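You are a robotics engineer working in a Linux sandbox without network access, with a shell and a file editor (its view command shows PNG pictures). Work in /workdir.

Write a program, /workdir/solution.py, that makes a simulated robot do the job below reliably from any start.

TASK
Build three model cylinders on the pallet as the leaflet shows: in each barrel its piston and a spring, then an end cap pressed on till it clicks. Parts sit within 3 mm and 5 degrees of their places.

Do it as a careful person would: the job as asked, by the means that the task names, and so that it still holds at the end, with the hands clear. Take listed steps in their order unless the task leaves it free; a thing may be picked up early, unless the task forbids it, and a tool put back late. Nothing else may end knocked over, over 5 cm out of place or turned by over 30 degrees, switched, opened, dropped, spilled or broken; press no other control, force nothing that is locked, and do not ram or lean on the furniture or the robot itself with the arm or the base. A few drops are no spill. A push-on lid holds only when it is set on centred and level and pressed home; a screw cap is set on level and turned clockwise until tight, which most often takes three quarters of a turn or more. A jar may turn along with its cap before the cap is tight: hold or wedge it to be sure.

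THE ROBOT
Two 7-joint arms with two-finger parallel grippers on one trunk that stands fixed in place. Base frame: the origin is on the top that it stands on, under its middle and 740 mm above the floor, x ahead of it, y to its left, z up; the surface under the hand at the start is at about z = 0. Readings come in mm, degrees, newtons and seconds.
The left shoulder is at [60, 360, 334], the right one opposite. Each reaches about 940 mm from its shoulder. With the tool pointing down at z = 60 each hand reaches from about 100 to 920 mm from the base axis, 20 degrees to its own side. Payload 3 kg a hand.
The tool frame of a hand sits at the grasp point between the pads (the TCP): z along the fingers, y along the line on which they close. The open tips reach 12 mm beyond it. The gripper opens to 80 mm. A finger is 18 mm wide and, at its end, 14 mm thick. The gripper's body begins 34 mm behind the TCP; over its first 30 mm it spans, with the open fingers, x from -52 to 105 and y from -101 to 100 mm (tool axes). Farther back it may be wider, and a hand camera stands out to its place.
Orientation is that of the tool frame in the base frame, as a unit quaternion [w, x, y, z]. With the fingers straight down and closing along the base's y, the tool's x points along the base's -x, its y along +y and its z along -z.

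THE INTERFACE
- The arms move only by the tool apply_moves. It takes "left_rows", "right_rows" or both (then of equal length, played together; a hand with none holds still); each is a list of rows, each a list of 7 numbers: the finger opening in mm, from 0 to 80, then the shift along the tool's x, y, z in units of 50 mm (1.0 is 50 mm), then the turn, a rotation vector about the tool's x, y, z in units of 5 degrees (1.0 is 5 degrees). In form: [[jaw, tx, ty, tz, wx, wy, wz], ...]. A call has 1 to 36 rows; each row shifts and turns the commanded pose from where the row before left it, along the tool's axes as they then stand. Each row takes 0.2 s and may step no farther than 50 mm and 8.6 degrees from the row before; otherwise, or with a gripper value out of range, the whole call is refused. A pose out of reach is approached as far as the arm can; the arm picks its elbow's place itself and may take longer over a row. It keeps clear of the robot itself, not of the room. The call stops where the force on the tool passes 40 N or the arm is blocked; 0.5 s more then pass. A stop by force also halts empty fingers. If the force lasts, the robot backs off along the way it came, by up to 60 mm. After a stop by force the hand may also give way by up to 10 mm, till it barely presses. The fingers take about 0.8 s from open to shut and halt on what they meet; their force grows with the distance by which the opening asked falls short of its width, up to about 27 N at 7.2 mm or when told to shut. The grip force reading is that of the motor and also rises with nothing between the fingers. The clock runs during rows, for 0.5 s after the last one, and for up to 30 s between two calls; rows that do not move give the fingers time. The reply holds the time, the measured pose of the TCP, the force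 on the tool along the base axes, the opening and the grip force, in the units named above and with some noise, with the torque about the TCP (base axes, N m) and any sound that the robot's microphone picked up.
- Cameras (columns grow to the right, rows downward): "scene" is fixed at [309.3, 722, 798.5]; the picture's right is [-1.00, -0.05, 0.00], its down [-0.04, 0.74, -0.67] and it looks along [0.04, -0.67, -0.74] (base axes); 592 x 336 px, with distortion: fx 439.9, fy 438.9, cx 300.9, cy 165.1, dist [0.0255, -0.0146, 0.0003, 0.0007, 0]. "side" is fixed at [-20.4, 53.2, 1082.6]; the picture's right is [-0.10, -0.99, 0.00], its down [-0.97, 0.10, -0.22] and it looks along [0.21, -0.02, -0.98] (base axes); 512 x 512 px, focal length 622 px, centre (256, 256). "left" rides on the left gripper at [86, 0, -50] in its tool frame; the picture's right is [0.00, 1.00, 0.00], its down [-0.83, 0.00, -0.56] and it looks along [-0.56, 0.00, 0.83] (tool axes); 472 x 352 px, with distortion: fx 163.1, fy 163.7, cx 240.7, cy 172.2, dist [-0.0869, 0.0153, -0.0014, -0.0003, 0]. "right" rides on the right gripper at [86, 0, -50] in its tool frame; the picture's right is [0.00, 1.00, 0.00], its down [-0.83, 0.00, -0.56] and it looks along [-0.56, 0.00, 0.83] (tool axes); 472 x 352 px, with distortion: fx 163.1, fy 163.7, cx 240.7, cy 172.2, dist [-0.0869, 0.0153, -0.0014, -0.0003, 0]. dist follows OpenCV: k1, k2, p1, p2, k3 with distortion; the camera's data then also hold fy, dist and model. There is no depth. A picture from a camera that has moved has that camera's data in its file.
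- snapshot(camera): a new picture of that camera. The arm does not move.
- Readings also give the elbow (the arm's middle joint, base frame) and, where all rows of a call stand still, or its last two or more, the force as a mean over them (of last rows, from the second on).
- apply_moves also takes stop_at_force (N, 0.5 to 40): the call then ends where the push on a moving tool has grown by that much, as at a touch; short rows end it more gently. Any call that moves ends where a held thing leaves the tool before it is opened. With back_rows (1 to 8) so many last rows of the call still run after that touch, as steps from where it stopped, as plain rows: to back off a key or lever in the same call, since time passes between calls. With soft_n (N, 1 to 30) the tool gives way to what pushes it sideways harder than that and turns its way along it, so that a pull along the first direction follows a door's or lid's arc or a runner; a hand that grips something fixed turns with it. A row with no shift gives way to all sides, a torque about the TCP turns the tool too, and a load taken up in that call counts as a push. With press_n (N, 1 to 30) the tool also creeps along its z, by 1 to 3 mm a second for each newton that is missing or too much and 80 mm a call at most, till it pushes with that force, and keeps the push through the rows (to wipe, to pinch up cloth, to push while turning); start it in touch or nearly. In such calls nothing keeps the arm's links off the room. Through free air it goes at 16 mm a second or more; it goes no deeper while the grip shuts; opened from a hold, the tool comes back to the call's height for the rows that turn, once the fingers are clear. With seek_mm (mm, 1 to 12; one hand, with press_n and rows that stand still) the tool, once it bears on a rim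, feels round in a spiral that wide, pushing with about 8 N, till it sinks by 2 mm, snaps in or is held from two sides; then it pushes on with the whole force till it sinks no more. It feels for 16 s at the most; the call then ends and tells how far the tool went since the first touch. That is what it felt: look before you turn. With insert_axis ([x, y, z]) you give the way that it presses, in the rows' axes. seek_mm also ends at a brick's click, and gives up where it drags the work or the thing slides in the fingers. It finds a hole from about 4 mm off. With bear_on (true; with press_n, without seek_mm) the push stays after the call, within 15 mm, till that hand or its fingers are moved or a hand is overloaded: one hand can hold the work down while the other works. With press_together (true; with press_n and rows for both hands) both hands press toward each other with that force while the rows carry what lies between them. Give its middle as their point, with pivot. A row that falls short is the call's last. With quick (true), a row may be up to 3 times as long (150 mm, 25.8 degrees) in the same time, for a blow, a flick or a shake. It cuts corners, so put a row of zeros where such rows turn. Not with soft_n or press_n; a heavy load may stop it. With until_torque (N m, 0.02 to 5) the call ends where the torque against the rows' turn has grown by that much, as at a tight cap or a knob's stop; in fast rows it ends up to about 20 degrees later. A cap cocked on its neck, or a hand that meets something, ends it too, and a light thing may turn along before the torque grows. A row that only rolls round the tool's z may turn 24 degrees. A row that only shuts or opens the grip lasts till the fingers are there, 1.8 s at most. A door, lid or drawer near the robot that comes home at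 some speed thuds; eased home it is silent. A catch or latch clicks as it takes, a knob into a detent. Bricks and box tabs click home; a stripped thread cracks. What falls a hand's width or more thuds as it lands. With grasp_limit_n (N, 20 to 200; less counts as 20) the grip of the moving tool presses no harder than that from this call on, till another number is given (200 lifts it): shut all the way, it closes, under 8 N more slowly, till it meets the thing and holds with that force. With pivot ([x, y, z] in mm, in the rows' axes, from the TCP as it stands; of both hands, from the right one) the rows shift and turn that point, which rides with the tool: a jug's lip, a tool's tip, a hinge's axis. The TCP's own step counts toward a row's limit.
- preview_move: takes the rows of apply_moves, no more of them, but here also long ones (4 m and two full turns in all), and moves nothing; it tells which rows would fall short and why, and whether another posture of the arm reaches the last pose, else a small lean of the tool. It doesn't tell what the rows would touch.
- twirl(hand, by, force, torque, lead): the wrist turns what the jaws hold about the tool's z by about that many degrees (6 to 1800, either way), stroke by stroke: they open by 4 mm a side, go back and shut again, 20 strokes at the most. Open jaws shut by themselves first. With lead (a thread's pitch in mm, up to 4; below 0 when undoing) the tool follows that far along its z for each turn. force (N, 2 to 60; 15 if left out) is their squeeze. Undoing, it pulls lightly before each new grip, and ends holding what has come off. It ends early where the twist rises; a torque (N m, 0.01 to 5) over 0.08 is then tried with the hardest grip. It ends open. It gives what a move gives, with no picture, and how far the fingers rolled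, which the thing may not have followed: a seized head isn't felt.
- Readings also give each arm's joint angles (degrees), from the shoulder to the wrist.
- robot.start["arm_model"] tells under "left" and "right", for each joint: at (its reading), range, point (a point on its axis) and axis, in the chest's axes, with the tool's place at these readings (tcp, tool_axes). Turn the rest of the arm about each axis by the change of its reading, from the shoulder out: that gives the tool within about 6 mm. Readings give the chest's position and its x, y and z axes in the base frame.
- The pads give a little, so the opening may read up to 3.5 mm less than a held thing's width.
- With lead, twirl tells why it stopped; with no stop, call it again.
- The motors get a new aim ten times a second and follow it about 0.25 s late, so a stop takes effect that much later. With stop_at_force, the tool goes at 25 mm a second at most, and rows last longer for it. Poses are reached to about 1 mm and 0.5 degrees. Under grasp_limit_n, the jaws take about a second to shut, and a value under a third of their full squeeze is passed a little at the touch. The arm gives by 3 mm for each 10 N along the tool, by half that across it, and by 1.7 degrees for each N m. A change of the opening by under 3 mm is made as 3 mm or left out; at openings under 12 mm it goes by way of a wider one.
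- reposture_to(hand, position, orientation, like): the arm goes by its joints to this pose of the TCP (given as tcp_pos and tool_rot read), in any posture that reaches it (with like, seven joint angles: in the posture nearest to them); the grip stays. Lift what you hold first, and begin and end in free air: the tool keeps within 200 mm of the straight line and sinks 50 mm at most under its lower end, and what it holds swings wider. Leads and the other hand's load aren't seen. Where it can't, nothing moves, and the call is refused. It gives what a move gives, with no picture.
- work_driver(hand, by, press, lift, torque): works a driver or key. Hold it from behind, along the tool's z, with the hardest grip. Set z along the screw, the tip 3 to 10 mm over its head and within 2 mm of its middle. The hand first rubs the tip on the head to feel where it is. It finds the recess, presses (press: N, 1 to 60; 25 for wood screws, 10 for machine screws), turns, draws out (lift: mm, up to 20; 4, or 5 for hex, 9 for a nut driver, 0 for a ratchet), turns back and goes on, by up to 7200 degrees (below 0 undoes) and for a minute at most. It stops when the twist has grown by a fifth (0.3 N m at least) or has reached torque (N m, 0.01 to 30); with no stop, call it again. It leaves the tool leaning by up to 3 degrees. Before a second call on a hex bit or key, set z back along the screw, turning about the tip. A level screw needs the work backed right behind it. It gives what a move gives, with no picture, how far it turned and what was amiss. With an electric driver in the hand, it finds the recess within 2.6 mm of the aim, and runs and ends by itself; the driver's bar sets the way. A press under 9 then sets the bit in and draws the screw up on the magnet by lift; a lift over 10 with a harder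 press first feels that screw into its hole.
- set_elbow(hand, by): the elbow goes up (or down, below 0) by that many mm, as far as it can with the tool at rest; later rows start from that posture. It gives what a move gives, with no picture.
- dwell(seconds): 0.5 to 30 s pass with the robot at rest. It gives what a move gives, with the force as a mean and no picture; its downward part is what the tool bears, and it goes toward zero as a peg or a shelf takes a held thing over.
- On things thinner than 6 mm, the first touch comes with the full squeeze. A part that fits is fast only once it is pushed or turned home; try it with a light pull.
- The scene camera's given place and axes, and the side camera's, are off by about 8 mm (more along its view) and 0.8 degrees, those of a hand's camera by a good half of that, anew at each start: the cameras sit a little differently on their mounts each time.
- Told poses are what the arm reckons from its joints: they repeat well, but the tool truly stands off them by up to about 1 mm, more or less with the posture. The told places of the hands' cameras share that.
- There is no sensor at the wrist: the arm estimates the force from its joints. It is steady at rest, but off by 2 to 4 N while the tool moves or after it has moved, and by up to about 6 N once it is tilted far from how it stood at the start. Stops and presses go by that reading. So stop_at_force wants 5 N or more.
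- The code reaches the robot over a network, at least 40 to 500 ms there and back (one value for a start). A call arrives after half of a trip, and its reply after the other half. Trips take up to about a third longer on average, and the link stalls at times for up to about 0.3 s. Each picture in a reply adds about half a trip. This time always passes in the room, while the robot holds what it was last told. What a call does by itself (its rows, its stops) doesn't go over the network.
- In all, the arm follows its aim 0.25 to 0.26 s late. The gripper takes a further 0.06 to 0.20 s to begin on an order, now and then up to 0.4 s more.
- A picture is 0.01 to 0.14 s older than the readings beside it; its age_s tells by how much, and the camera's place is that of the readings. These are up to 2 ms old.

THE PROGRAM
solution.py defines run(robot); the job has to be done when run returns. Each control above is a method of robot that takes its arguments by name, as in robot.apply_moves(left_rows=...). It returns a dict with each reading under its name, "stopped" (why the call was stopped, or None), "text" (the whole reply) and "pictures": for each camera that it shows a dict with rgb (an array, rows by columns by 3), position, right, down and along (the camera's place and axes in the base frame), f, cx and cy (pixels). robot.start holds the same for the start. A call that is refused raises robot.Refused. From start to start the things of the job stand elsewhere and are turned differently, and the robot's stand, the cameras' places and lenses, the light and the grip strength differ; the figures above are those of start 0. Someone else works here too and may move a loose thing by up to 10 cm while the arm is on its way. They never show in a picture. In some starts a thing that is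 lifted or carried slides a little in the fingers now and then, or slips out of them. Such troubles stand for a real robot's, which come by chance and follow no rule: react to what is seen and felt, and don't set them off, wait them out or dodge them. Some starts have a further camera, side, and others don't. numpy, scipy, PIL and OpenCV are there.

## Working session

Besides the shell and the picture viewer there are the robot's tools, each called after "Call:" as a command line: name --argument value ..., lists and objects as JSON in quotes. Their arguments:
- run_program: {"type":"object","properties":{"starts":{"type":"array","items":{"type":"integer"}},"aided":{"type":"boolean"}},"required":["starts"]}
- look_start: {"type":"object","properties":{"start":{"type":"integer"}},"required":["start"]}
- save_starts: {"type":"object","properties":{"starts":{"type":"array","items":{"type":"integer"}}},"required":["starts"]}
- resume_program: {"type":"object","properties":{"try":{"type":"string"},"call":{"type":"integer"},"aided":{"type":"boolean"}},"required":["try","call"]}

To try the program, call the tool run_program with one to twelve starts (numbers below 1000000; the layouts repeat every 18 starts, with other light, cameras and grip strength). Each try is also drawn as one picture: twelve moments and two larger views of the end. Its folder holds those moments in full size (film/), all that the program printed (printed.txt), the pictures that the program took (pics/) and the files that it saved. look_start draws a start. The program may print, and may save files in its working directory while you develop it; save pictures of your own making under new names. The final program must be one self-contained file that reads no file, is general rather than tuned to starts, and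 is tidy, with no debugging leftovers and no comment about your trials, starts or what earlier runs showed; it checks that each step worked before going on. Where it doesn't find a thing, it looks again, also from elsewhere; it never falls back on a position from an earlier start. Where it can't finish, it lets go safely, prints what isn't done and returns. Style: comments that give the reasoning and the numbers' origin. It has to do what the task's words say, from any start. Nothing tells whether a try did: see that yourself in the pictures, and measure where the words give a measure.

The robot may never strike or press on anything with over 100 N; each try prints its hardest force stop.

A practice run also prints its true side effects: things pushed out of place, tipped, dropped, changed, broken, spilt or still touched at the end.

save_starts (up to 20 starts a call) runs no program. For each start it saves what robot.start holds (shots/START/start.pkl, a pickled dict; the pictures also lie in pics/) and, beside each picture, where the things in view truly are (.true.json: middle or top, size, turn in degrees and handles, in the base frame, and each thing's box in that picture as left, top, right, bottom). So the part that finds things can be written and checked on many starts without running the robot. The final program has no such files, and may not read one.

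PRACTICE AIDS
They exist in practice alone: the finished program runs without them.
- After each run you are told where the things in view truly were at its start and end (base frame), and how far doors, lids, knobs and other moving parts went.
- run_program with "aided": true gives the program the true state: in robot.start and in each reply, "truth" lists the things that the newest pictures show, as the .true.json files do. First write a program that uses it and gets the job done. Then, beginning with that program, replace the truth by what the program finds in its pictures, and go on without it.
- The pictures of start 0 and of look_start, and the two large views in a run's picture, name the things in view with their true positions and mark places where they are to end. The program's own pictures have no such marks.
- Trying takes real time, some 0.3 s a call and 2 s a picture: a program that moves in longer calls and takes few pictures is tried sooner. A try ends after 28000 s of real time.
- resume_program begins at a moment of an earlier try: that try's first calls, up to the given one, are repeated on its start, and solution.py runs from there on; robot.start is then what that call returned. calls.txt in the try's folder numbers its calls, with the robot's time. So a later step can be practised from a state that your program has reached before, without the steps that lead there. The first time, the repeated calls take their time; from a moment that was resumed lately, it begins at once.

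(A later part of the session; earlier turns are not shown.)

```bash
cd /workdir && for f in $(grep -l "apply . 1 .*heard: snap" runs/02[2-9]*/log.txt runs/03*/log.txt); do echo == $f; grep -A22 "apply . 1 .*heard: snap" $f | grep -E "snap|sight cap|seated cap|F \[[-0-9.]*, [-0-9.]*, [1-9][0-9]" | cut -c1-135 | head -8; done 2>/dev/null | head -70; grep -h "sight cap" runs/02[4-7]*/log.txt runs/032*/log.txt | grep " 7[67]\.[0-9]\]" | sed 's/.*err \[//; s/\].*//' | awk '{print $3}' | sort -n | uniq -c | tr '\n' ' '
```

```text
== runs/022_start38/log.txt
[643]    apply l 1 [261.6, -23.6, 91.0] F [0.9, 0.4, 0.6] w 45.8 q [93, 11, -28, 149, 16, 21, 20] t 795.4  ['heard: snap']
[647] STEP seated cap 1.3 err [ 1.3  0.2 -1.5] tilt 0
[652]    apply l 6 [261.4, -23.7, 96.7] F [-1.8, 3.5, 26.6] w 34.6 q [95, 10, -30, 149, 14, 21, 21] t 804.5  
[732]    apply r 1 [319.1, -23.4, 91.8] F [-0.7, -0.4, 0.1] w 46.1 q [67, 9, -14, 151, 6, 19, 18] t 920.4  ['heard: snap']
[736] STEP seated cap 1.07 err [-0.2 -0.8 -1.5] tilt 0
[745]    apply r 6 [320.1, -23.9, 96.5] F [-0.5, 0.0, 24.2] w 34.9 q [70, 8, -16, 152, 6, 19, 17] t 936.0  
== runs/022_start39/log.txt
[607]    apply l 1 [317.7, -24.4, 91.9] F [0.1, -0.9, 1.2] w 45.9 q [25, 15, 27, 143, -17, 23, 38] t 687.5  ['heard: snap']
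[611] STEP seated cap 1.08 err [-0.4 -0.5 -1.5] tilt 0
[618]    apply l 6 [317.8, -24.4, 96.1] F [-2.8, 1.8, 23.4] w 34.8 q [25, 14, 28, 144, -17, 23, 39] t 698.0  
== runs/022_start40/log.txt
[595]    apply l 1 [262.3, 82.9, 94.0] F [-1.0, -0.4, 0.5] w 46.4 q [50, 0, 3, 166, 0, 14, 9] t 734.6  ['heard: snap']
[599] STEP seated cap 1.2 err [ 0.1  0.1 -1.5] tilt 0
[604]    apply l 6 [262.0, 82.7, 97.3] F [-1.2, 3.5, 26.2] w 34.2 q [49, -1, 4, 166, 0, 14, 8] t 743.3  
[611]   sight cap [248.9 478.4   0.1] moved [-0.6  0.1  0. ] err [-0.1 -0.6  0.1] tilt 0
[614]   sight cap [248.7 478.1   0. ] moved [-0.1 -0.3 -0. ] err [-0.3 -0.9  0. ] tilt 0
[616]   sight cap [248.8 478.2   0. ] moved [ 0.1  0.1 -0. ] err [-0.2 -0.8  0. ] tilt 0
[672]    apply l 1 [261.5, -22.6, 92.5] F [-0.9, -0.3, -0.4] w 45.5 q [106, 13, -40, 149, 24, 22, 14] t 844.0  ['heard: snap']
[677] STEP seated cap 1.33 err [-0.2  0.3 -1.5] tilt 0
== runs/022_start42/log.txt
[876]    apply l 1 [210.2, -72.6, 91.4] F [0.4, 0.3, 1.2] w 46.1 q [27, 17, 39, 144, -27, 24, 60] t 1161.1  ['heard: snap']
[881] STEP seated cap 1.0 err [ 0.2  1.5 -1.5] tilt 0
[889]    apply l 6 [210.2, -72.4, 96.1] F [0.7, 0.9, 24.9] w 34.9 q [25, 16, 41, 144, -27, 24, 60] t 1174.0  
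[897]   sight cap [ 354.7 -244.6   -0.2] moved [-0.  -0.5 -0. ] err [-0.3  0.4 -0.2] tilt 0
== runs/023_start43/log.txt
[740]    apply r 1 [260.6, -22.6, 91.9] F [0.6, 0.6, 0.4] w 46.1 q [1, 9, 52, 156, -24, 19, 46] t 1114.5  ['heard: snap']
[745] STEP seated cap 1.16 err [ 0.1 -0.2 -1.5] tilt 0
[754]    apply r 6 [260.8, -22.6, 96.1] F [-0.9, -2.7, 27.8] w 34.8 q [16, 6, 39, 157, -13, 17, 38] t 1131.8  
== runs/023_start44/log.txt
[1024]    apply l 1 [261.5, 83.8, 92.5] F [0.5, -1.2, 0.6] w 45.8 q [77, 0, -23, 166, 0, 14, 8] t 1475.6  ['heard: snap']
[1028] STEP seated cap 1.15 err [-0.7 -0.6 -1.5] tilt 0
[1036]    apply l 6 [262.4, 81.6, 96.1] F [-1.6, 2.2, 31.7] w 34.8 q [80, -1, -27, 166, -2, 14, 11] t 1487.8  
[1047]   sight cap [223.2 270.5   0.2] moved [-0.1  0.6 -0. ] err [0.2 0.5 0.2] tilt 0
== runs/023_start45/log.txt
[1997]    apply l 1 [318.6, 76.9, 93.9] F [2.0, -0.2, 0.9] w 46.5 q [29, 7, 16, 149, 3, 37, 13] t 2720.7  ['heard: snap']
[2001] STEP seated cap 1.16 err [-0.5 -0.8 -1.5] tilt 0
[2008]    apply l 6 [318.3, 76.9, 98.0] F [-0.8, -0.1, 25.9] w 35.3 q [33, 3, 13, 159, -2, 17, 19] t 2730.2  
== runs/023_start47/log.txt
[1078]    apply r 1 [261.3, 184.6, 92.0] F [1.5, -0.2, 0.7] w 46.4 q [46, 29, 22, 119, -18, 34, 37] t 1812.2  ['heard: snap']
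[1082] STEP seated cap 1.06 err [ 0.   0.1 -1.5] tilt 0
[1089]    apply r 6 [261.2, 184.4, 96.9] F [-1.0, 0.1, 18.8] w 35.2 q [46, 28, 22, 120, -19, 33, 38] t 1824.7  
[1100]   sight cap [354.8 395.7   0.2] moved [ 1.1 -0.7  0. ] err [-0.2 -0.3  0.2] tilt 0
== runs/023_start53/log.txt
[1995]    apply r 1 [260.0, 183.8, 92.4] F [-1.0, 0.7, -0.9] w 46.4 q [70, 25, 0, 125, -7, 22, 31] t 2592.8  ['heard: snap']
[1999] STEP seated cap 1.06 err [ 0.5  0.9 -1.5] tilt 0
[2007]    apply r 6 [260.7, 184.2, 96.3] F [-1.7, -1.1, 19.4] w 35.2 q [68, 26, 1, 121, -1, 32, 25] t 2604.7  
[2018]   sight cap [468.1 450.2   0.3] moved [ 0.2 -0.7  0. ] err [ 0.1 -0.8  0.3] tilt 0
[2038]    apply l 1 [262.1, 78.3, 92.3] F [0.2, -0.9, 0.6] w 46.0 q [22, 0, 31, 165, 0, 14, 24] t 2647.5  ['heard: snap']
[2042] STEP seated cap 1.27 err [-0.7  0.1 -1.5] tilt 0
[2051]    apply l 6 [262.3, 77.8, 95.6] F [-1.8, 4.1, 32.7] w 34.6 q [20, -1, 34, 165, 1, 14, 23] t 2661.3  
== runs/024_start48/log.txt
[427]    apply r 1 [263.0, 33.5, 92.6] F [1.2, -1.6, 3.0] w 46.5 q [40, 11, 18, 151, -27, 11, 39] t 550.0  ['heard: snap']
[431] STEP seated cap 1.14 err [ 0.4  1.  -1.5] tilt 0
[440]    apply r 6 [262.6, 34.7, 96.9] F [1.6, -2.2, 25.4] w 35.2 q [35, 11, 24, 148, -13, 21, 27] t 565.5  
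[484]    apply r 1 [261.6, -71.8, 94.1] F [1.4, -0.5, 1.9] w 45.9 q [39, 1, 13, 159, 30, 28, -139] t 605.1  ['heard: snap']
[488] STEP seated cap 1.04 err [-0.1  0.3 -1.5] tilt 0
[507]   sight cap [116.  -84.2  -0.1] moved [-0.1 -1.2 -0. ] err [ 0.  -0.2 -0.1] tilt 0
== runs/024_start49/log.txt
[561]    apply r 1 [262.2, -72.6, 92.5] F [-1.2, 1.8, -0.6] w 46.5 q [12, 0, 42, 164, -2, 15, 26] t 867.0  ['heard: snap']
[565] STEP seated cap 1.31 err [-0.8 -0.4 -1.5] tilt 0
== runs/024_start50/log.txt
[791]    apply r 1 [258.5, 182.1, 91.8] F [1.8, -1.2, 0.5] w 45.5 q [34, 32, 35, 119, -31, 36, 46] t 1039.3  ['heard: snap']
[795] STEP seated cap 1.16 err [-1.4  0.  -1.5] tilt 0
[804]    apply r 6 [258.9, 182.7, 95.9] F [1.4, 1.8, 18.9] w 34.5 q [35, 31, 34, 120, -30, 35, 45] t 1054.0  
[811]   sight cap [332.4 357.6  -0. ] moved [-0.5 -0.2 -0. ] err [-0.6 -0.4 -0. ] tilt 0
[814]   sight cap [332.5 357.5  -0. ] moved [ 0.2 -0.1 -0. ] err [-0.5 -0.5 -0. ] tilt 0
== runs/024_start51/log.txt
[588]    apply l 1 [260.9, -72.7, 91.6] F [-0.3, 1.3, -0.4] w 46.5 q [84, 15, -18, 141, 11, 24, 27] t 727.9  ['heard: snap']
[592] STEP seated cap 1.08 err [ 0.  -0.4 -1.5] tilt 0
      5 -1.5      23 -1.4      21 -0.6      35 -0.5 
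```

```bash
cd /workdir && ls && wc -l src/*.py && cat src/50_job.py
```

```text
__pycache__
dev
pics
runs
shots
solution.py
src
start0
view
   254 src/00_head.py
   725 src/20_vision.py
   237 src/30_arm.py
   246 src/40_room.py
   306 src/45_pilot.py
   481 src/50_job.py
    93 src/90_log.py
    26 src/93_exp.py
    38 src/94_drop.py
    16 src/95_slip.py
    47 src/96_post.py
  2469 total


# --------------------------------------------------------------------------
# The job
# --------------------------------------------------------------------------

# Places of the camera for a look over one arm's half of the table: x, y to
# the arm's side, and yaw to that side. The overview is taken from 360 mm,
# which keeps the fingers above the leaflet while its place is unknown.
OVERVIEW = ((385, 380, 0), (330, 190, -15), (330, 10, -20))
SWEEP = ((385, 420, 0), (290, 440, 15), (260, 520, 65), (260, 230, -30), (385, 220, 0),
         (385, 20, -10), (220, 50, -25), (230, 60, -80))
SECOND_SWEEP = ((430, 560, 20), (200, 560, 50), (330, 330, 0), (440, 290, -20),
                (300, 130, -10), (230, 200, -90), (170, 0, -45))
# Views round a point: yaw, pitch, and the camera's way back from it and over it.
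ROUND_VIEWS = ((0, 0, 60, 150), (-60, 0, 50, 130), (-35, 28, 15, 160), (0, 30, 10, 170),
               (60, 0, 50, 130), (35, -10, 60, 130), (0, 0, 40, 110))
# Beside the robot's body there is room only beyond the point, looking back.
BACKWARD_VIEWS = [(turn, *view) for view in ((40, -55, 130), (30, -70, 175))
                  for turn in range(-75, 76, 25)]

# Parts go in if they are within 1.5 mm. After a miss, the places round about
# are tried, first toward and away from the camera, where sight is least sure.
PECKS = ((0, 0), (-1.5, 0), (1.5, 0), (0, 1.5), (0, -1.5), (-3, 0), (3, 0))

# A part takes 2 steps, or 4 if it has to be set down between, and 4 more for
# each fall.
STEPS_PER_PART = 24


def sweep_poses(arm, places, height):
    return [aimed((x, y * arm.side, height), yaw * arm.side, 15) for x, y, yaw in places]


def view_poses(arm, point, views, heading):
    poses = []
    for turn, pitch, back, height in views:
        yaw = heading + turn * arm.side
        poses.append(aimed(point + turn_by(UP * yaw) @ [-back, 0, height], yaw, pitch))
    return poses


def poses_round(arm, point):
    return view_poses(arm, point, ROUND_VIEWS, arm.azimuth(point) * 0.7)


class Job:

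    def __init__(self, robot):
        self.robot = robot
        self.arms = [Arm(robot, "left"), Arm(robot, "right")]
        self.room = Room(self.arms)
        self.pilot = Pilot(self.arms, self.room)
        self.planner = Planner(self.arms, self.room)
        self.aim = None             # (arm, pose) of the step under way
        self.unfound = Counter()    # what the last search didn't find
        self.begun = False          # whether any part has been reached for
        self.fruitless = 0          # times in a row that there was nothing to take

    # ---- looking

    def survey(self):
        """Find the pallet and the leaflet, learn how the cameras sit, find the parts."""
        for arm in self.arms:
            arm.follow([self.room.risen(arm.pose, 370)])
        views = []
        for places in (OVERVIEW, SWEEP, SECOND_SWEEP):
            for arm in self.pilot.in_turn():
                views += self.pilot.pictures(arm, sweep_poses(arm, places, 360))
            pallet, leaflet = find_pallet(views), find_leaflet(views)
            if pallet and leaflet:
                break
        else:
            raise Trouble("the pallet or the leaflet is not to be found")
        self.room.furnish(pallet, leaflet)
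        for arm in self.pilot.in_turn():
            self.calibrate(arm, pallet)
        middle = np.mean([arm.pallet.origin for arm in self.arms], axis=0)
        self.room.furnish(Frame(middle, self.arms[0].pallet.yaw), find_leaflet(views) or leaflet)
        self.search()

    def calibrate(self, arm, pallet):
        """Picture the pallet from several sides, till the pictures agree."""
        for higher in (0, 20, 40):
            top = pallet.origin + (PALLET_TOP + higher) * UP
            views = self.pilot.pictures(arm, poses_round(arm, top))
            if len(views) >= 4:
                lens_fix, seen, share = fit_camera(views, pallet)
                # A good fit puts over nine tenths of the edges in place.
                if share > 0.75:
                    arm.lens_fix, arm.pallet = lens_fix, seen
                    return
        raise Trouble(f"the {arm.name} hand's camera doesn't make out the pallet")

    def search(self):
        """Find the loose parts anew; from more places if some aren't found at first."""
        room, views, known = self.room, [], self.room.loose
        for places, height in ((SWEEP, 290), (SECOND_SWEEP, 290 - 20 * self.fruitless)):
            for arm in self.pilot.in_turn():
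                views += self.pilot.pictures(arm, sweep_poses(arm, places, height))
            room.first_views = room.first_views or list(views)
            room.loose, scan, doubts = [], Scan(views, room), 0
            for part in scan.candidates():
                if self.is_as_expected(part, known):
                    room.loose.append(part)
                elif doubts < 4:
                    doubts += not self.examine(part, scan)
            known, self.unfound = known + room.loose, room.missing()
            if not self.unfound:
                return

    def is_as_expected(self, part, known):
        """Whether the part stands where it stood, or the work hasn't begun."""
        return part.standing and part.lowest < 5 and (not self.begun or any(
            other.kind == part.kind and other.standing
            and np.linalg.norm(other.foot - part.foot) < 6 for other in known))

    def examine(self, guess, scan=None):
        """Look at a place from close by and all round; note the part if it is there.

        Where the hand has no room for that, the scan's pictures have to do.
        """
        self.room.loose.append(guess)
        views, point = [], guess.middle + 10 * UP
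        for arm in self.pilot.in_turn():
            for poses in (poses_round(arm, point), poses_round(arm, point + 50 * UP),
                          view_poses(arm, point, BACKWARD_VIEWS, bearing(point))):
                if len(views) < 4:
                    views += self.pilot.pictures(arm, poses)
            if len(views) >= 3:
                break
        else:
            views += scan.nearest_views(guess.middle) if scan else []
        part = views and recognise(views, guess, self.room, scan.bears_out if scan else bool)
        self.room.loose[-1:] = [part] if part else []
        return bool(part)

    # ---- taking

    def fetch(self, site):
        """Take a part of the kind that the site wants."""
        if self.fruitless or self.room.missing() - self.unfound:
            self.search()
        self.fruitless += 1
        for grasps in self.planner.grasp_groups(site):
            for arm in dict.fromkeys(grasp.arm for grasp in grasps):
                self.fruitless = 0
                self.pilot.use(arm)
                for _, part, pose in [grasp for grasp in grasps if grasp.arm is arm][:6]:
                    arm.jaw = opening(part, pose)
                    if self.pilot.way(arm, pose.backed(70), pose, self.room.risen(pose, 150)):
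                        self.aim = arm, pose
                        self.pick(arm, part, pose)
                        if not arm.held:
                            self.planner.failed.append(self.aim)
                        return
                    self.planner.failed.append((arm, pose))
        if self.fruitless > 2:
            self.fruitless = 0
            raise Trouble("it is not to be found, or lies where no hand fits")
        self.pilot.recover()

    def track(self, arm, part, views, within):
        """Look at the part again; False if it has moved too far for the plan to hold."""
        view = arm.look()
        if self.room.hides(part, view.eye):
            return True
        views.append(view)
        seen = sight_part(views, part)
        if seen is None:
            self.room.loose.remove(part)
            return False
        steady = np.linalg.norm(seen.middle - part.middle) < within and seen.axis @ part.axis > 0.99
        part.foot, part.axis = seen.foot, seen.axis
        return steady

    def pick(self, arm, part, pose):
        """Take the part, looking at it from above, from close by and between the fingers."""
        def aim():
            return pose.shifted(part.middle - expected)

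        self.begun = True
        views, expected = [], part.middle
        self.pilot.overhead(arm, part.middle, pose, (75, 110, 150, 190))
        if not self.track(arm, part, views, 4):
            return
        # The tips stop 8 mm over the part before they go round it.
        over = part.highest + 8 + tip_depth(pose.pitch) - pose.pos[2]
        over /= np.cos(np.radians(pose.pitch))
        self.pilot.reach(arm, aim().backed(70), aim().backed(over))
        if self.track(arm, part, views, 2.5):
            free = arm.slide([aim().pos - arm.pos], 3, stop_at_force=TOUCH)
            # Beside the robot's body the arm may stop a little short, which still leaves a hold.
            if np.linalg.norm(aim().pos - arm.pos) > (6 if free else 3):
                raise Hindered
            # Tilted back, the camera is now too near the table to tell distances.
            if pose.pitch < -10 or self.track(arm, part, views, 2.5):
                self.room.loose.remove(part)
                arm.open_to(0)
                if arm.grips(part.shape) or part.lying and not arm.is_empty:
                    arm.take(part)
                else:
                    arm.open_to(opening(part, pose) + 4)
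        arm.follow([arm.pose.backed(70)], step=25)

    # ---- putting

    def release(self, arm, shape):
        arm.held = None
        arm.open_to(max(letting_go(shape), arm.read("grip_width") + 10))
        arm.follow([arm.pose.backed(60)], step=20)

    def put_down(self, arm, site):
        """Set the held part down where it can be taken in a better way."""
        for pose, resting in islice(self.planner.set_downs(arm, site), 16):
            above = pose.shifted(40 * UP)
            if self.pilot.way(arm, above, pose, pose.backed(60), self.room.risen(pose, 150)):
                self.aim = arm, pose
                # The last 14 mm are felt, in case the part has slid down in the fingers.
                self.pilot.reach(arm, above, pose.shifted(14 * UP))
                arm.slide([(pose.pos[2] - 1 - arm.pos[2]) * UP], 2, stop_at_force=TOUCH)
                self.release(arm, resting.shape)
                return self.examine(resting)
            self.planner.failed.append((arm, pose))
        raise Hindered

    def stance(self, arm, site, pitch):
        """A pose at the site that the hand has a way to, or None."""
        for pose in self.planner.insertions(arm, site, pitch):
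            if self.pilot.way(arm, pose.at_height(150), pose):
                self.aim = arm, pose
                return pose
            self.planner.failed.append((arm, pose))
        return None

    def any_stance(self, site):
        for arm in self.pilot.in_turn():
            pose = self.stance(arm, site, 0.0)
            if pose:
                return arm, pose
        raise Hindered

    def sight_seat(self, arm, site, pose):
        """The wanted part where it belongs, as seen from above; None if the barrel is gone."""
        part = site.seated(arm.pallet)
        self.pilot.overhead(arm, part.foot, pose, (150, 190))
        view = arm.look()
        arm.held = sight_held(view, arm.held)
        if not site.parts:
            part.foot[:2] = sight_pocket(view, site, self.room.built())[:2]
            return part
        barrel = sight_part([view], site.parts[0])
        # A barrel has 1.3 mm of play in its pocket.
        if barrel is None or np.linalg.norm(flat(barrel.foot - part.foot)) > 4.5:
            site.parts.clear()
            return None
        part.foot[:2] = barrel.foot[:2]
        return part

    def insert(self, arm, site):
        """Put the held part in at the site; False if it is still in the hand."""
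        if arm.held.kind != site.wanted or arm.holds_askew or abs(arm.upright_pitch) > 16:
            return False
        pose = self.stance(arm, site, arm.upright_pitch)
        seated = pose and self.sight_seat(arm, site, pose)
        if not seated:
            return False
        entry = max([PALLET_TOP] + [part.highest for part in site.parts])

        def hovering(aside, gap):
            foot = flat(seated.foot) + turn_by(UP * pose.yaw) @ [*aside, entry + gap]
            return arm.placing(foot, pose.yaw, arm.upright_pitch)

        self.pilot.reach(arm, hovering((0, 0), 25), hovering((0, 0), 10))
        for aside in PECKS:
            arm.held = sight_held(arm.look(), arm.held)
            if abs(arm.upright_pitch - pose.pitch) > 12:
                break
            if abs(arm.upright_pitch - arm.pose.pitch) > 2:
                arm.follow([hovering(aside, 10)], step=10)
            arm.line_up(hovering(aside, 6).pos)
            if self.lower(arm, seated, entry):
                site.parts.append(seated)
                self.release(arm, seated.shape)
                self.check(arm, site, pose)
                return True
            arm.slide([(hovering(aside, 10).pos[2] - arm.pos[2]) * UP], 8)
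        self.planner.failed.append((arm, pose))
        return False

    @staticmethod
    def lower(arm, seated, entry):
        """Lower the held part toward its seat; False if it stops short."""
        # A cap is only set on here: it is let go 1 mm over its catch.
        goal = RIM if seated.shape is CAP else seated.foot[2] - 1
        if seated.shape is not BARREL:
            # The fingertips stay over the barrel's rim, and the part falls the rest.
            tips = arm.pos[2] - tip_depth(arm.pose.pitch)
            goal = max(goal, arm.carried().foot[2] - (tips - RIM - 1))
        for force in (TOUCH, FIRM):
            arm.slide([(goal - arm.carried().foot[2]) * UP], 2, stop_at_force=force)
            foot = arm.carried().foot[2]
            # A miss stops at least 4 mm short, on a pocket's edge.
            if foot - max(goal, seated.foot[2]) < 3:
                return True
            if foot > entry - 5:
                break
        return False

    def shows(self, arm, pose, part):
        """Whether the part is seen in its seat. Glare may hide it from one height."""
        for heights in ((115, 150), (145, 180)):
            self.pilot.overhead(arm, part.foot, pose, heights)
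            if shows_seated(arm.look(), part):
                return True
        return False

    def check(self, arm, site, pose):
        """The part that was felt to go in must be seen there, or found nowhere else."""
        if not self.shows(arm, pose, site.parts[-1]):
            part = site.parts.pop()
            self.search()
            if part.kind in self.unfound:
                site.parts.append(part)

    def seek_dropped(self, site):
        """Search for a part that fell. If it's nowhere else, it may have fallen in."""
        self.pilot.recover()
        self.search()
        if site.wanted in self.unfound:
            arm, pose = self.any_stance(site)
            part = site.seated(arm.pallet)
            if self.shows(arm, pose, part):
                site.parts.append(part)

    # ---- closing

    def sight_cap(self, arm, site, pose):
        """The middle of the pocket, and the way from there to the cap's axis."""
        cap = site.parts[-1]
        self.pilot.overhead(arm, cap.foot, pose, (115, 150))
        view = arm.look()
        pocket = sight_pocket(view, site, self.room.built())
        return pocket, flat((sight_part([view], cap) or cap).foot - pocket)

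    def grip_cap(self, arm, point, yaw):
        """Grip a cap on its barrel by the upper half; False if there is none.

        The fingertips then stand 5 mm over the barrel's rim, which leaves room
        for the cap's way home and for the pads' give.
        """
        pose = Pose(flat(point) + (RIM + 18) * UP, yaw, 0.0)
        arm.jaw = letting_go(CAP)
        self.pilot.reach(arm, pose.shifted(30 * UP), pose)
        arm.line_up(pose.pos)
        arm.open_to(0)
        return arm.grips(CAP)

    def has_clicked(self):
        """Whether more catches have been heard to take than caps are known to be home."""
        return sum(arm.snaps for arm in self.arms) > sum(site.clicked for site in self.room.sites)

    def press(self, arm):
        """Press the gripped cap home; True if it has clicked."""
        # Under load the arm also gives outward, by a quarter of its give along the tool.
        push = -UP - 0.25 * unit(flat(arm.pos - arm.shoulder))
        commanded = arm.pos
        # The catch takes about 15 N, which is 8 mm of command with the cap's own 2 mm.
        # A tightly folded arm is twice as stiff, so the first push stays under that.
        for depth in (7, 3, 3, 3):
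            pressed = arm.slide([push * depth], 2, stop_at_force=35)
            commanded = commanded + push * depth if pressed else arm.pos
            if not pressed or self.has_clicked() or arm.read("force")[2] > 32:
                break
        arm.slide([arm.pos - commanded], 2)
        return self.has_clicked()

    def centre(self, arm, site, pose):
        """Let go of the closed cylinder, and see to it that it stands mid-pocket.

        Else the barrel's play there (1.3 mm), the piston's in the barrel (0.7)
        and the spring's on the rod (1.8) may add up to more than the 3 mm allowed.
        """
        for _ in range(3):
            let_go_at = arm.pos
            self.release(arm, CAP)
            _, off = self.sight_cap(arm, site, pose)
            if np.linalg.norm(off) < 0.6:
                return
            # Shut where they were opened, the fingers don't shift the cylinder.
            if self.grip_cap(arm, let_go_at, pose.yaw):
                with suppress(Hindered):
                    # The lift is half of the pocket's depth.
                    arm.line_up(arm.pos - np.clip(off, -1.3, 1.3), lift=3)
        self.release(arm, CAP)

    def close(self, site):
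        """Press the cap till it clicks."""
        arm, pose = self.any_stance(site)
        pocket, _ = self.sight_cap(arm, site, pose)
        if not self.grip_cap(arm, pocket, pose.yaw):
            site.parts.pop()
        elif self.press(arm):
            site.clicked = True
            return self.centre(arm, site, pose)
        else:
            self.planner.failed.append(self.aim)
        return self.release(arm, CAP)

    # ---- one step, and all of them

    def advance(self, site):
        """Do the next thing that the site needs."""
        holder = next((arm for arm in self.arms if arm.held), None)
        try:
            if holder:
                if not self.insert(holder, site):
                    self.put_down(holder, site)
            elif len(site.parts) == len(site.kinds):
                self.close(site)
            else:
                self.fetch(site)
        except Lost:
            self.seek_dropped(site)

    def attempt(self, step, *arguments):
        """Do a step. If a move fails, note the pose, get clear and return False."""
        self.aim = None
        try:
            step(*arguments)
            return True
        except (Hindered, self.robot.Refused):
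            if self.aim:
                self.planner.failed.append(self.aim)
            with suppress(Hindered, Lost, self.robot.Refused):
                self.pilot.recover()
            return False

    def build(self):
        """Work layer by layer, as the leaflet's steps do."""
        if not any(self.attempt(self.survey) for _ in range(3)):
            raise Trouble("the arms can't get round the table")
        waiting, steps = list(self.room.sites), Counter()
        while waiting:
            site = min(waiting, key=lambda site: site.layer)
            steps[site, site.layer] += 1
            try:
                if steps[site, site.layer] > STEPS_PER_PART:
                    raise Trouble("all tries failed")
                self.attempt(self.advance, site)
            except Trouble as trouble:
                print(f"Giving up on the {site.wanted} for the {site.kinds[0]}: {trouble}.")
                waiting.remove(site)
            if site.clicked:
                waiting.remove(site)

    def let_go(self, arm):
        """Set down what the hand still holds: on a free spot, else right below."""
        with suppress(Lost):
            if arm.held and not self.attempt(self.put_down, arm, self.room.sites[0]) and arm.held:
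                arm.slide([-arm.carried().lowest * UP], 5, stop_at_force=TOUCH)
                self.attempt(self.release, arm, arm.held.shape)

    def finish(self):
        for arm in self.arms:
            self.let_go(arm)
        for arm in self.arms:
            self.attempt(self.pilot.park, arm)
        for site in self.room.sites:
            if not site.clicked:
                print(f"Not done: the cylinder with the {site.kinds[0]},",
                      f"from its {site.wanted} on.")


def run(robot):
    job = Job(robot)
    try:
        job.build()
    except Trouble as trouble:
        print(f"Stopping: {trouble}.")
    job.finish()
```

```bash
cd /workdir && cat src/00_head.py src/30_arm.py
```

```text
"""Build three model cylinders on the pallet, as the leaflet shows.

Units are mm, degrees and newtons. Places are in the robot's base frame,
whose z = 0 is the table top, unless they are said to be in the tool frame.
"""
from collections import Counter, namedtuple
from contextlib import suppress
from copy import copy
from dataclasses import dataclass, field
from functools import cached_property
from itertools import islice, product

import cv2
import numpy as np
from scipy import ndimage
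from scipy.optimize import least_squares
from scipy.spatial.distance import cdist
from scipy.spatial.transform import Rotation

UP = np.array([0.0, 0.0, 1.0])
COMPASS = np.array([(np.cos(turn), np.sin(turn), 0) for turn in np.arange(32) * np.pi / 16])

# --------------------------------------------------------------------------
# The kit
# --------------------------------------------------------------------------

# Every part is a stack of cylinders (radius, bottom, top), counted from its
# foot. `rims` are the circles (radius, height) that show as edges, which
# chamfers and the piston's seal move a little. `bore` is the radius of the
# opening in its top. `grip` is the height of the TCP over the foot with the
# fingers straight down: as deep as it can be while the tips, 12 mm lower,
# still clear what the part is put into. `width` is the diameter there.
Shape = namedtuple("Shape", "name stack rims bore grip width")
BARREL = Shape("barrel", ((18.0, 0.0, 32.0),),
               ((17.7, 0.4), (17.9, 31.8), (13.5, 32.2)), 13.0, 27.0, 36.0)
PISTON = Shape("piston", ((12.3, 0.0, 8.0), (5.0, 8.0, 44.0)),
               ((12.4, 3.0), (12.2, 7.7), (4.9, 8.1), (5.0, 42.8)), 0.0, 42.5, 10.0)
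SPRING = Shape("spring", ((8.4, 0.0, 17.0),),
               ((8.3, 1.2), (8.3, 16.4), (6.9, 16.9)), 6.8, 17.0, 16.8)
CAP = Shape("cap", ((12.0, 0.0, 2.5), (18.0, 2.5, 12.0)),
            ((12.0, 0.0), (17.9, 3.0), (18.1, 10.9), (5.4, 12.6)), 5.7, 15.0, 36.0)
# The rim of a piston's foot is lost in shadow unless the piston lies.
PISTON_FOOT = (12.2, 0.2)

SHAPE_OF = {
    "red barrel": BARREL, "black barrel": BARREL, "silver barrel": BARREL,
    "brass piston": PISTON, "nylon piston": PISTON,
    "spring": SPRING, "cap": CAP,
}

# The leaflet's plan. The pallet's own x points away from its orange strip,
# its y to the left of that; the fourth pocket, (29, 53), stays empty. The
# leaflet's steps go layer by layer: all barrels, all pistons, and so on.
PLAN = (
    ((-29.0, 53.0), ("red barrel", "brass piston", "spring", "cap")),
    ((-29.0, -53.0), ("black barrel", "nylon piston", "spring", "cap")),
    ((29.0, -53.0), ("silver barrel", "brass piston", "spring", "cap")),
)
KIT = Counter(kind for _, kinds in PLAN for kind in kinds)

# The pallet is a block of 110 x 160 mm with pockets 6 mm deep, raised over a
# plate of 100 x 200 mm. SEAT is the height of each part's foot in a finished
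# cylinder: on the pocket's floor, on the barrel's 4 mm floor, on the piston's
# disc, and with the cap's shoulder on the barrel's rim.
PALLET_TOP = 53.3
PLATE_TOP = 14.0
PALLET_CORNERS = np.array([*product((-55, 55), (-80, 80), [PALLET_TOP]),
                           *product((-50, 50), (-100, 100), (0, PLATE_TOP))])
PALLET_HALF = np.array([55.0, 80.0])
POCKETS = tuple(product((-29, 29), (-53, 53)))
POCKET_RADIUS = 19.3
STRIP_X = (-53.0, -45.0)
SEAT = {BARREL: 47.0, PISTON: 51.0, SPRING: 59.0, CAP: 76.5}
RIM = SEAT[BARREL] + 32

# The leaflet stands like a tent: 420 mm wide, 265 mm high, its ridge 134 mm
# and its rear foot 193 mm behind its front edge.
LEAFLET_HALF = 210.0
LEAFLET_RIDGE = np.array([134.0, 0.0, 265.0])
LEAFLET_REAR = np.array([193.0, 0.0, 0.0])
LEAFLET_CORNERS = np.array([corner + np.array([0, side * LEAFLET_HALF, 0])
                            for corner in (0, LEAFLET_RIDGE, LEAFLET_REAR) for side in (-1, 1)])


@dataclass(eq=False)
class Part:
    """A part, with the middle of its foot and the way from there to its top."""
    kind: str
    foot: np.ndarray
    axis: np.ndarray = field(default_factory=UP.copy)

    @property
    def shape(self):
        return SHAPE_OF[self.kind]

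    @property
    def height(self):
        return self.shape.stack[-1][2]

    @property
    def middle(self):
        return self.foot + self.axis * self.height / 2

    @property
    def lowest(self):
        return self.hull()[:, 2].min()

    @property
    def highest(self):
        return self.hull()[:, 2].max()

    @property
    def standing(self):
        return self.axis[2] > 0.95

    @property
    def lying(self):
        return bool(abs(self.axis[2]) <= 0.95)

    def resting_at(self, spot):
        """The part, shifted so that it rests with its middle over the spot."""
        return self.moved(np.eye(3), spot - flat(self.middle) - UP * self.lowest)

    def moved(self, rot, shift):
        return Part(self.kind, rot @ self.foot + shift, rot @ self.axis)

    def ring(self, radius, height, count):
        """Points on a circle round the axis, and their outward directions."""
        across = np.cross(self.axis, np.eye(3)[np.abs(self.axis).argmin()])
        across = unit(across)
        turn = np.linspace(0, 2 * np.pi, count, endpoint=False)[:, None]
        out = np.cos(turn) * across + np.sin(turn) * np.cross(self.axis, across)
        return self.foot + height * self.axis + radius * out, out

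    def hull(self):
        """Points on the outside, at most 10 mm apart."""
        return np.vstack([
            self.ring(radius, height, 16)[0]
            for radius, bottom, top in self.shape.stack
            for height in np.linspace(bottom, top, int((top - bottom) / 10) + 2)])


@dataclass(eq=False)
class Site:
    """One pocket of the pallet, what belongs in it and what is in it."""
    offset: tuple
    kinds: tuple
    parts: list = field(default_factory=list)
    clicked: bool = False

    @property
    def layer(self):
        """The index of the part at hand. A cap stays at hand till it has clicked."""
        return min(len(self.parts), len(self.kinds) - 1)

    @property
    def wanted(self):
        return self.kinds[self.layer]

    def seated(self, pallet, kind=None):
        """A part, by default the wanted one, where it belongs."""
        kind = kind or self.wanted
        return Part(kind, pallet.place([*self.offset, SEAT[SHAPE_OF[kind]]]))


class Lost(Exception):
    """The held part has slipped out of the fingers."""


class Hindered(Exception):
    """A move found no way, or didn't get to its end."""


class Trouble(Exception):
    """Something that trying again won't mend."""


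# --------------------------------------------------------------------------
# Geometry
# --------------------------------------------------------------------------

def first(entry):
    return entry[0]


def unit(vector):
    return vector / np.linalg.norm(vector, axis=-1, keepdims=True)


def turn_by(degrees):
    """The rotation matrix of a rotation vector."""
    return cv2.Rodrigues(np.radians(np.asarray(degrees, float)))[0]


def turn_of(rot):
    """The rotation vector of a rotation matrix."""
    return np.degrees(Rotation.from_matrix(rot).as_rotvec())


def bearing(vector):
    return np.degrees(np.arctan2(vector[1], vector[0]))


def wrapped(angle):
    return (angle + 180) % 360 - 180


def flat(point):
    return np.array([point[0], point[1], 0.0])


class Frame(namedtuple("Frame", "origin yaw")):
    """Where a thing that stands level is, and how it is turned."""

    def place(self, points):
        return np.asarray(points) @ turn_by(UP * self.yaw).T + self.origin


class Pose(namedtuple("Pose", "pos yaw pitch")):
    """A tool pose whose closing line is level.

    At yaw 0 and pitch 0 the fingers point down and the camera is on the
    robot's side. A positive pitch raises the camera and swings the
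    fingertips under it. Yaw isn't wrapped, so that it tells how the last
    joint is wound.
    """

    @property
    def rot(self):
        return turn_by(UP * self.yaw) @ turn_by([0, 180 + self.pitch, 0])

    def shifted(self, by):
        return self._replace(pos=self.pos + by)

    def backed(self, by):
        return self.shifted(-by * self.rot[:, 2])

    def at_height(self, z):
        return self.shifted((z - self.pos[2]) * UP)

    def toward(self, other, share):
        return Pose(*(a + (b - a) * share for a, b in zip(self, other)))


def subdivided(path, step, turn):
    """The poses after path[0], at most `step` mm and `turn` degrees apart."""
    poses = []
    for a, b in zip(path, path[1:]):
        count = max(np.linalg.norm(b.pos - a.pos) / step,
                    np.hypot(b.yaw - a.yaw, b.pitch - a.pitch) / turn)
        count = max(1, int(np.ceil(count)))
        poses += [a.toward(b, (i + 1) / count) for i in range(count)]
    return poses


# --------------------------------------------------------------------------
# One arm
# --------------------------------------------------------------------------

CAMERA_AT = np.array([86.0, 0.0, -50.0])    # tool frame, as documented
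ROWS_PER_CALL = 36
ROW_TURN = 8.0                              # a row may turn 8.6 degrees
TOUCH = 7.0                                 # the force reading wanders by up to 4 N
FIRM = 12.0                                 # more than a part that merely rubs


def tip_depth(pitch):
    """How far the lowest corner of a finger (18 wide, 12 long) is under the TCP."""
    angle = np.radians(pitch)
    return 12 * np.cos(angle) + 9 * abs(np.sin(angle))


def aimed(camera, yaw, pitch):
    """The tool pose that puts the hand's camera at the given point."""
    pose = Pose(np.asarray(camera, float), yaw, pitch)
    return pose.shifted(-pose.rot @ CAMERA_AT)


class Arm:
    """Moves one arm, and knows which poses it can take with ease."""

    def __init__(self, robot, name):
        self.robot, self.name = robot, name
        self.side = 1 if name == "left" else -1
        self.reply = robot.start
        self.jaw = float(np.clip(self.read("grip_width"), 0, 80))
        self.held = None                # a Part in the tool frame
        self.lens_fix = np.zeros(6)     # see View
        self.pallet = None              # the pallet's Frame as this arm reckons
        self.parked = False
        self.snaps = 0                  # heard while this arm was at work
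        model = robot.start["arm_model"][name]
        self.model = {key: np.array(value, float) for key, value in model.items()}
        self.chest = np.array(robot.start["chest position"], float)
        self.shoulder = self.chest + self.model["point"][1]

    def read(self, what):
        return self.reply[f"{self.name}_{what}"]

    @property
    def pos(self):
        return np.array(self.read("tcp_pos"), float)

    @property
    def rot(self):
        return Rotation.from_quat(np.roll(self.read("tool_rot"), -1)).as_matrix()

    @property
    def pose(self):
        rot = self.rot
        # The last joint tells which turn of the yaw the hand is in.
        wound = self.azimuth(self.pos) + self.side * self.read("joint angles")[6]
        yaw = wound + wrapped(bearing(rot[:, 1]) - 90 - wound)
        return Pose(self.pos, yaw, np.degrees(np.arctan2(rot[2, 0], -rot[2, 2])))

    def azimuth(self, point):
        return bearing(point - self.shoulder)

    def radius(self, point):
        return np.linalg.norm(flat(point - self.shoulder))

    def windings(self, yaw, point):
        """The turns of this yaw that the last joint (-209 to 119) allows there."""
        return [turn for turn in wrapped(yaw) + np.array([-360, 0, 360])
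                if -195 <= self.side * (turn - self.azimuth(point)) <= 105]

    # ---- kinematics

    def chain(self, angles):
        """The joints' points and axes, and the tool's place and axes."""
        rot, shift, points, axes = np.eye(3), self.chest, [], []
        for point, axis, by in zip(self.model["point"], self.model["axis"],
                                   angles - self.model["at"]):
            points.append(rot @ point + shift)
            axes.append(rot @ unit(axis))
            turn = turn_by(axes[-1] * by)
            rot, shift = turn @ rot, turn @ (shift - points[-1]) + points[-1]
        return (np.array(points), np.array(axes), rot @ self.model["tcp"] + shift,
                rot @ self.model["tool_axes"].T)

    def posture(self, pose):
        """Joint angles and points for the pose with the elbow up, or None."""
        goal = pose.rot
        azimuth = self.azimuth(pose.backed(200).pos)
        angles = np.array([-self.side * azimuth, 20, 0, 130, 0, 40,
                           self.side * (pose.yaw - azimuth)])
        free = [0, 1, 3, 4, 5, 6]       # joint 3 at zero keeps the elbow up
        for _ in range(40):
            points, axes, pos, rot = self.chain(angles)
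            # 300 mm weigh as much as a radian.
            miss = np.r_[(pose.pos - pos) / 300, np.radians(turn_of(goal @ rot.T))]
            if np.linalg.norm(miss) < 0.005:
                return angles, points
            rates = np.c_[np.cross(axes, pos - points) / 300, axes][free]
            step = rates @ np.linalg.solve(rates.T @ rates + 0.001 * np.eye(6), miss)
            angles[free] += np.degrees(step) / max(1, np.abs(step).max() / 0.4)
        return None

    def strain(self, angles):
        """0 for an easy posture, 1 and more where a joint is nearly at its end.

        Near an end the arm swings its elbow out or flips its wrist, and then
        its links are no longer where they were planned to be. Joint 4 counts
        as straight at 30 degrees, and joint 5 as flipping at 110.
        """
        low, high = self.model["range"].T.copy()
        low[3], low[4], high[4] = 30, -110, 110
        room = np.minimum(angles - low, high - angles).min()
        return max(0.0, (14 - room) / 10)

    # ---- commands

    def rows(self, poses):
        pos, rot, rows = self.pos, self.rot, []
        for pose in poses:
            rows.append([self.jaw, *(rot.T @ (pose.pos - pos) / 50),
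                         *(turn_of(rot.T @ pose.rot) / 5)])
            pos, rot = pose.pos, pose.rot
        return [[float(value) for value in row] for row in rows]

    def play(self, rows, **options):
        """Play rows; True unless something stopped them."""
        for start in range(0, len(rows), ROWS_PER_CALL):
            batch = {f"{self.name}_rows": rows[start:start + ROWS_PER_CALL]}
            self.reply = self.robot.apply_moves(**batch, **options)
            self.snaps += "snap" in self.reply["text"]
            stopped = self.reply["stopped"] or ""
            if self.held and ("left the tool" in stopped or self.is_empty):
                self.held = None
                raise Lost
            if stopped:
                return False
        return True

    def follow(self, path, step=40.0):
        """Go through the poses, which are taken to be in free air."""
        self.parked = False
        done = self.play(self.rows(subdivided([self.pose, *path], step, ROW_TURN)))
        if not done or np.linalg.norm(self.pos - path[-1].pos) > 6:
            raise Hindered

    @property
    def elbow_is_out(self):
        """Joint 3 stays within 40 degrees unless the arm had to swing its elbow."""
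        return abs(self.read("joint angles")[2]) > 45

    def raise_elbow(self):
        """The arm keeps a swung elbow, and later winds its shoulder up with it."""
        if self.elbow_is_out:
            with suppress(self.robot.Refused):
                self.reply = self.robot.set_elbow(hand=self.name, by=300)

    def reposture(self, pose):
        """Go to the pose by the joints, into the posture with the elbow up."""
        self.parked = False
        self.reply = self.robot.reposture_to(
            hand=self.name, position=pose.pos.tolist(), like=self.posture(pose)[0].tolist(),
            orientation=np.roll(Rotation.from_matrix(pose.rot).as_quat(), 1).tolist())

    def allows(self, path):
        """Whether the robot's own check passes the path."""
        poses = subdivided([self.pose, *path], 200, 45)[:ROWS_PER_CALL]
        reply = self.robot.preview_move(**{f"{self.name}_rows": self.rows(poses)})
        return "fall short" not in reply["text"]

    def slide(self, shifts, step, **options):
        """Shift the tool by each of `shifts` in turn, without turning it."""
        rows = []
        for shift in shifts:
            count = max(1, int(np.ceil(np.linalg.norm(shift) / step)))
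            move = self.rot.T @ shift / count / 50
            rows += [[self.jaw, *map(float, move), 0.0, 0.0, 0.0]] * count
        return self.play(rows, **options)

    def open_to(self, width):
        self.jaw = float(width)
        self.slide([np.zeros(3)], 1)

    def line_up(self, goal, lift=6):
        """Bring the TCP within 0.3 mm of the upright line through `goal`.

        Joint friction swallows small steps, and leaves an error that depends
        on the way the arm last went. So each correction is made on a short
        way up, and ends going down, as the insertion will.
        """
        for _ in range(4):
            miss = goal - self.pos
            if np.linalg.norm(miss[:2]) < 0.3:
                return
            if not self.slide([miss + lift * UP, -lift * UP, np.zeros(3)], 6, stop_at_force=FIRM):
                raise Hindered

    def grips(self, shape):
        """The pads give, so a held part reads up to 3.5 mm under its width."""
        return -4.5 < self.read("grip_width") - shape.width < 1.5

    @property
    def is_empty(self):
        """Whether the fingers have shut on nothing. The thinnest grip reads 6.5 mm."""
        return self.read("grip_width") < 4

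    @property
    def holds_askew(self):
        """Whether the held part points along the closing line, more or less."""
        return abs(self.held.axis[1]) > 0.3

    @property
    def upright_pitch(self):
        """The pitch at which the held part stands upright."""
        return np.degrees(np.arctan2(self.held.axis[0], -self.held.axis[2]))

    def carried(self):
        """The held part in the base frame."""
        return self.held.moved(self.rot, self.pos)

    def take(self, part):
        """Note the part, given in the base frame, as being in the hand."""
        self.held = part.moved(self.rot.T, -self.rot.T @ self.pos)
        if not self.holds_askew:
            # The pads turn it square to their closing line.
            self.held.axis = unit(self.held.axis * [1, 0, 1])

    def placing(self, foot, yaw, pitch):
        """The pose that puts the held part's foot at the given point."""
        pose = Pose(foot, yaw, pitch)
        return pose.shifted(-pose.rot @ self.held.foot)

    def look(self):
        picture = self.robot.snapshot(camera=self.name)["pictures"][self.name]
        return View(picture, self)
```

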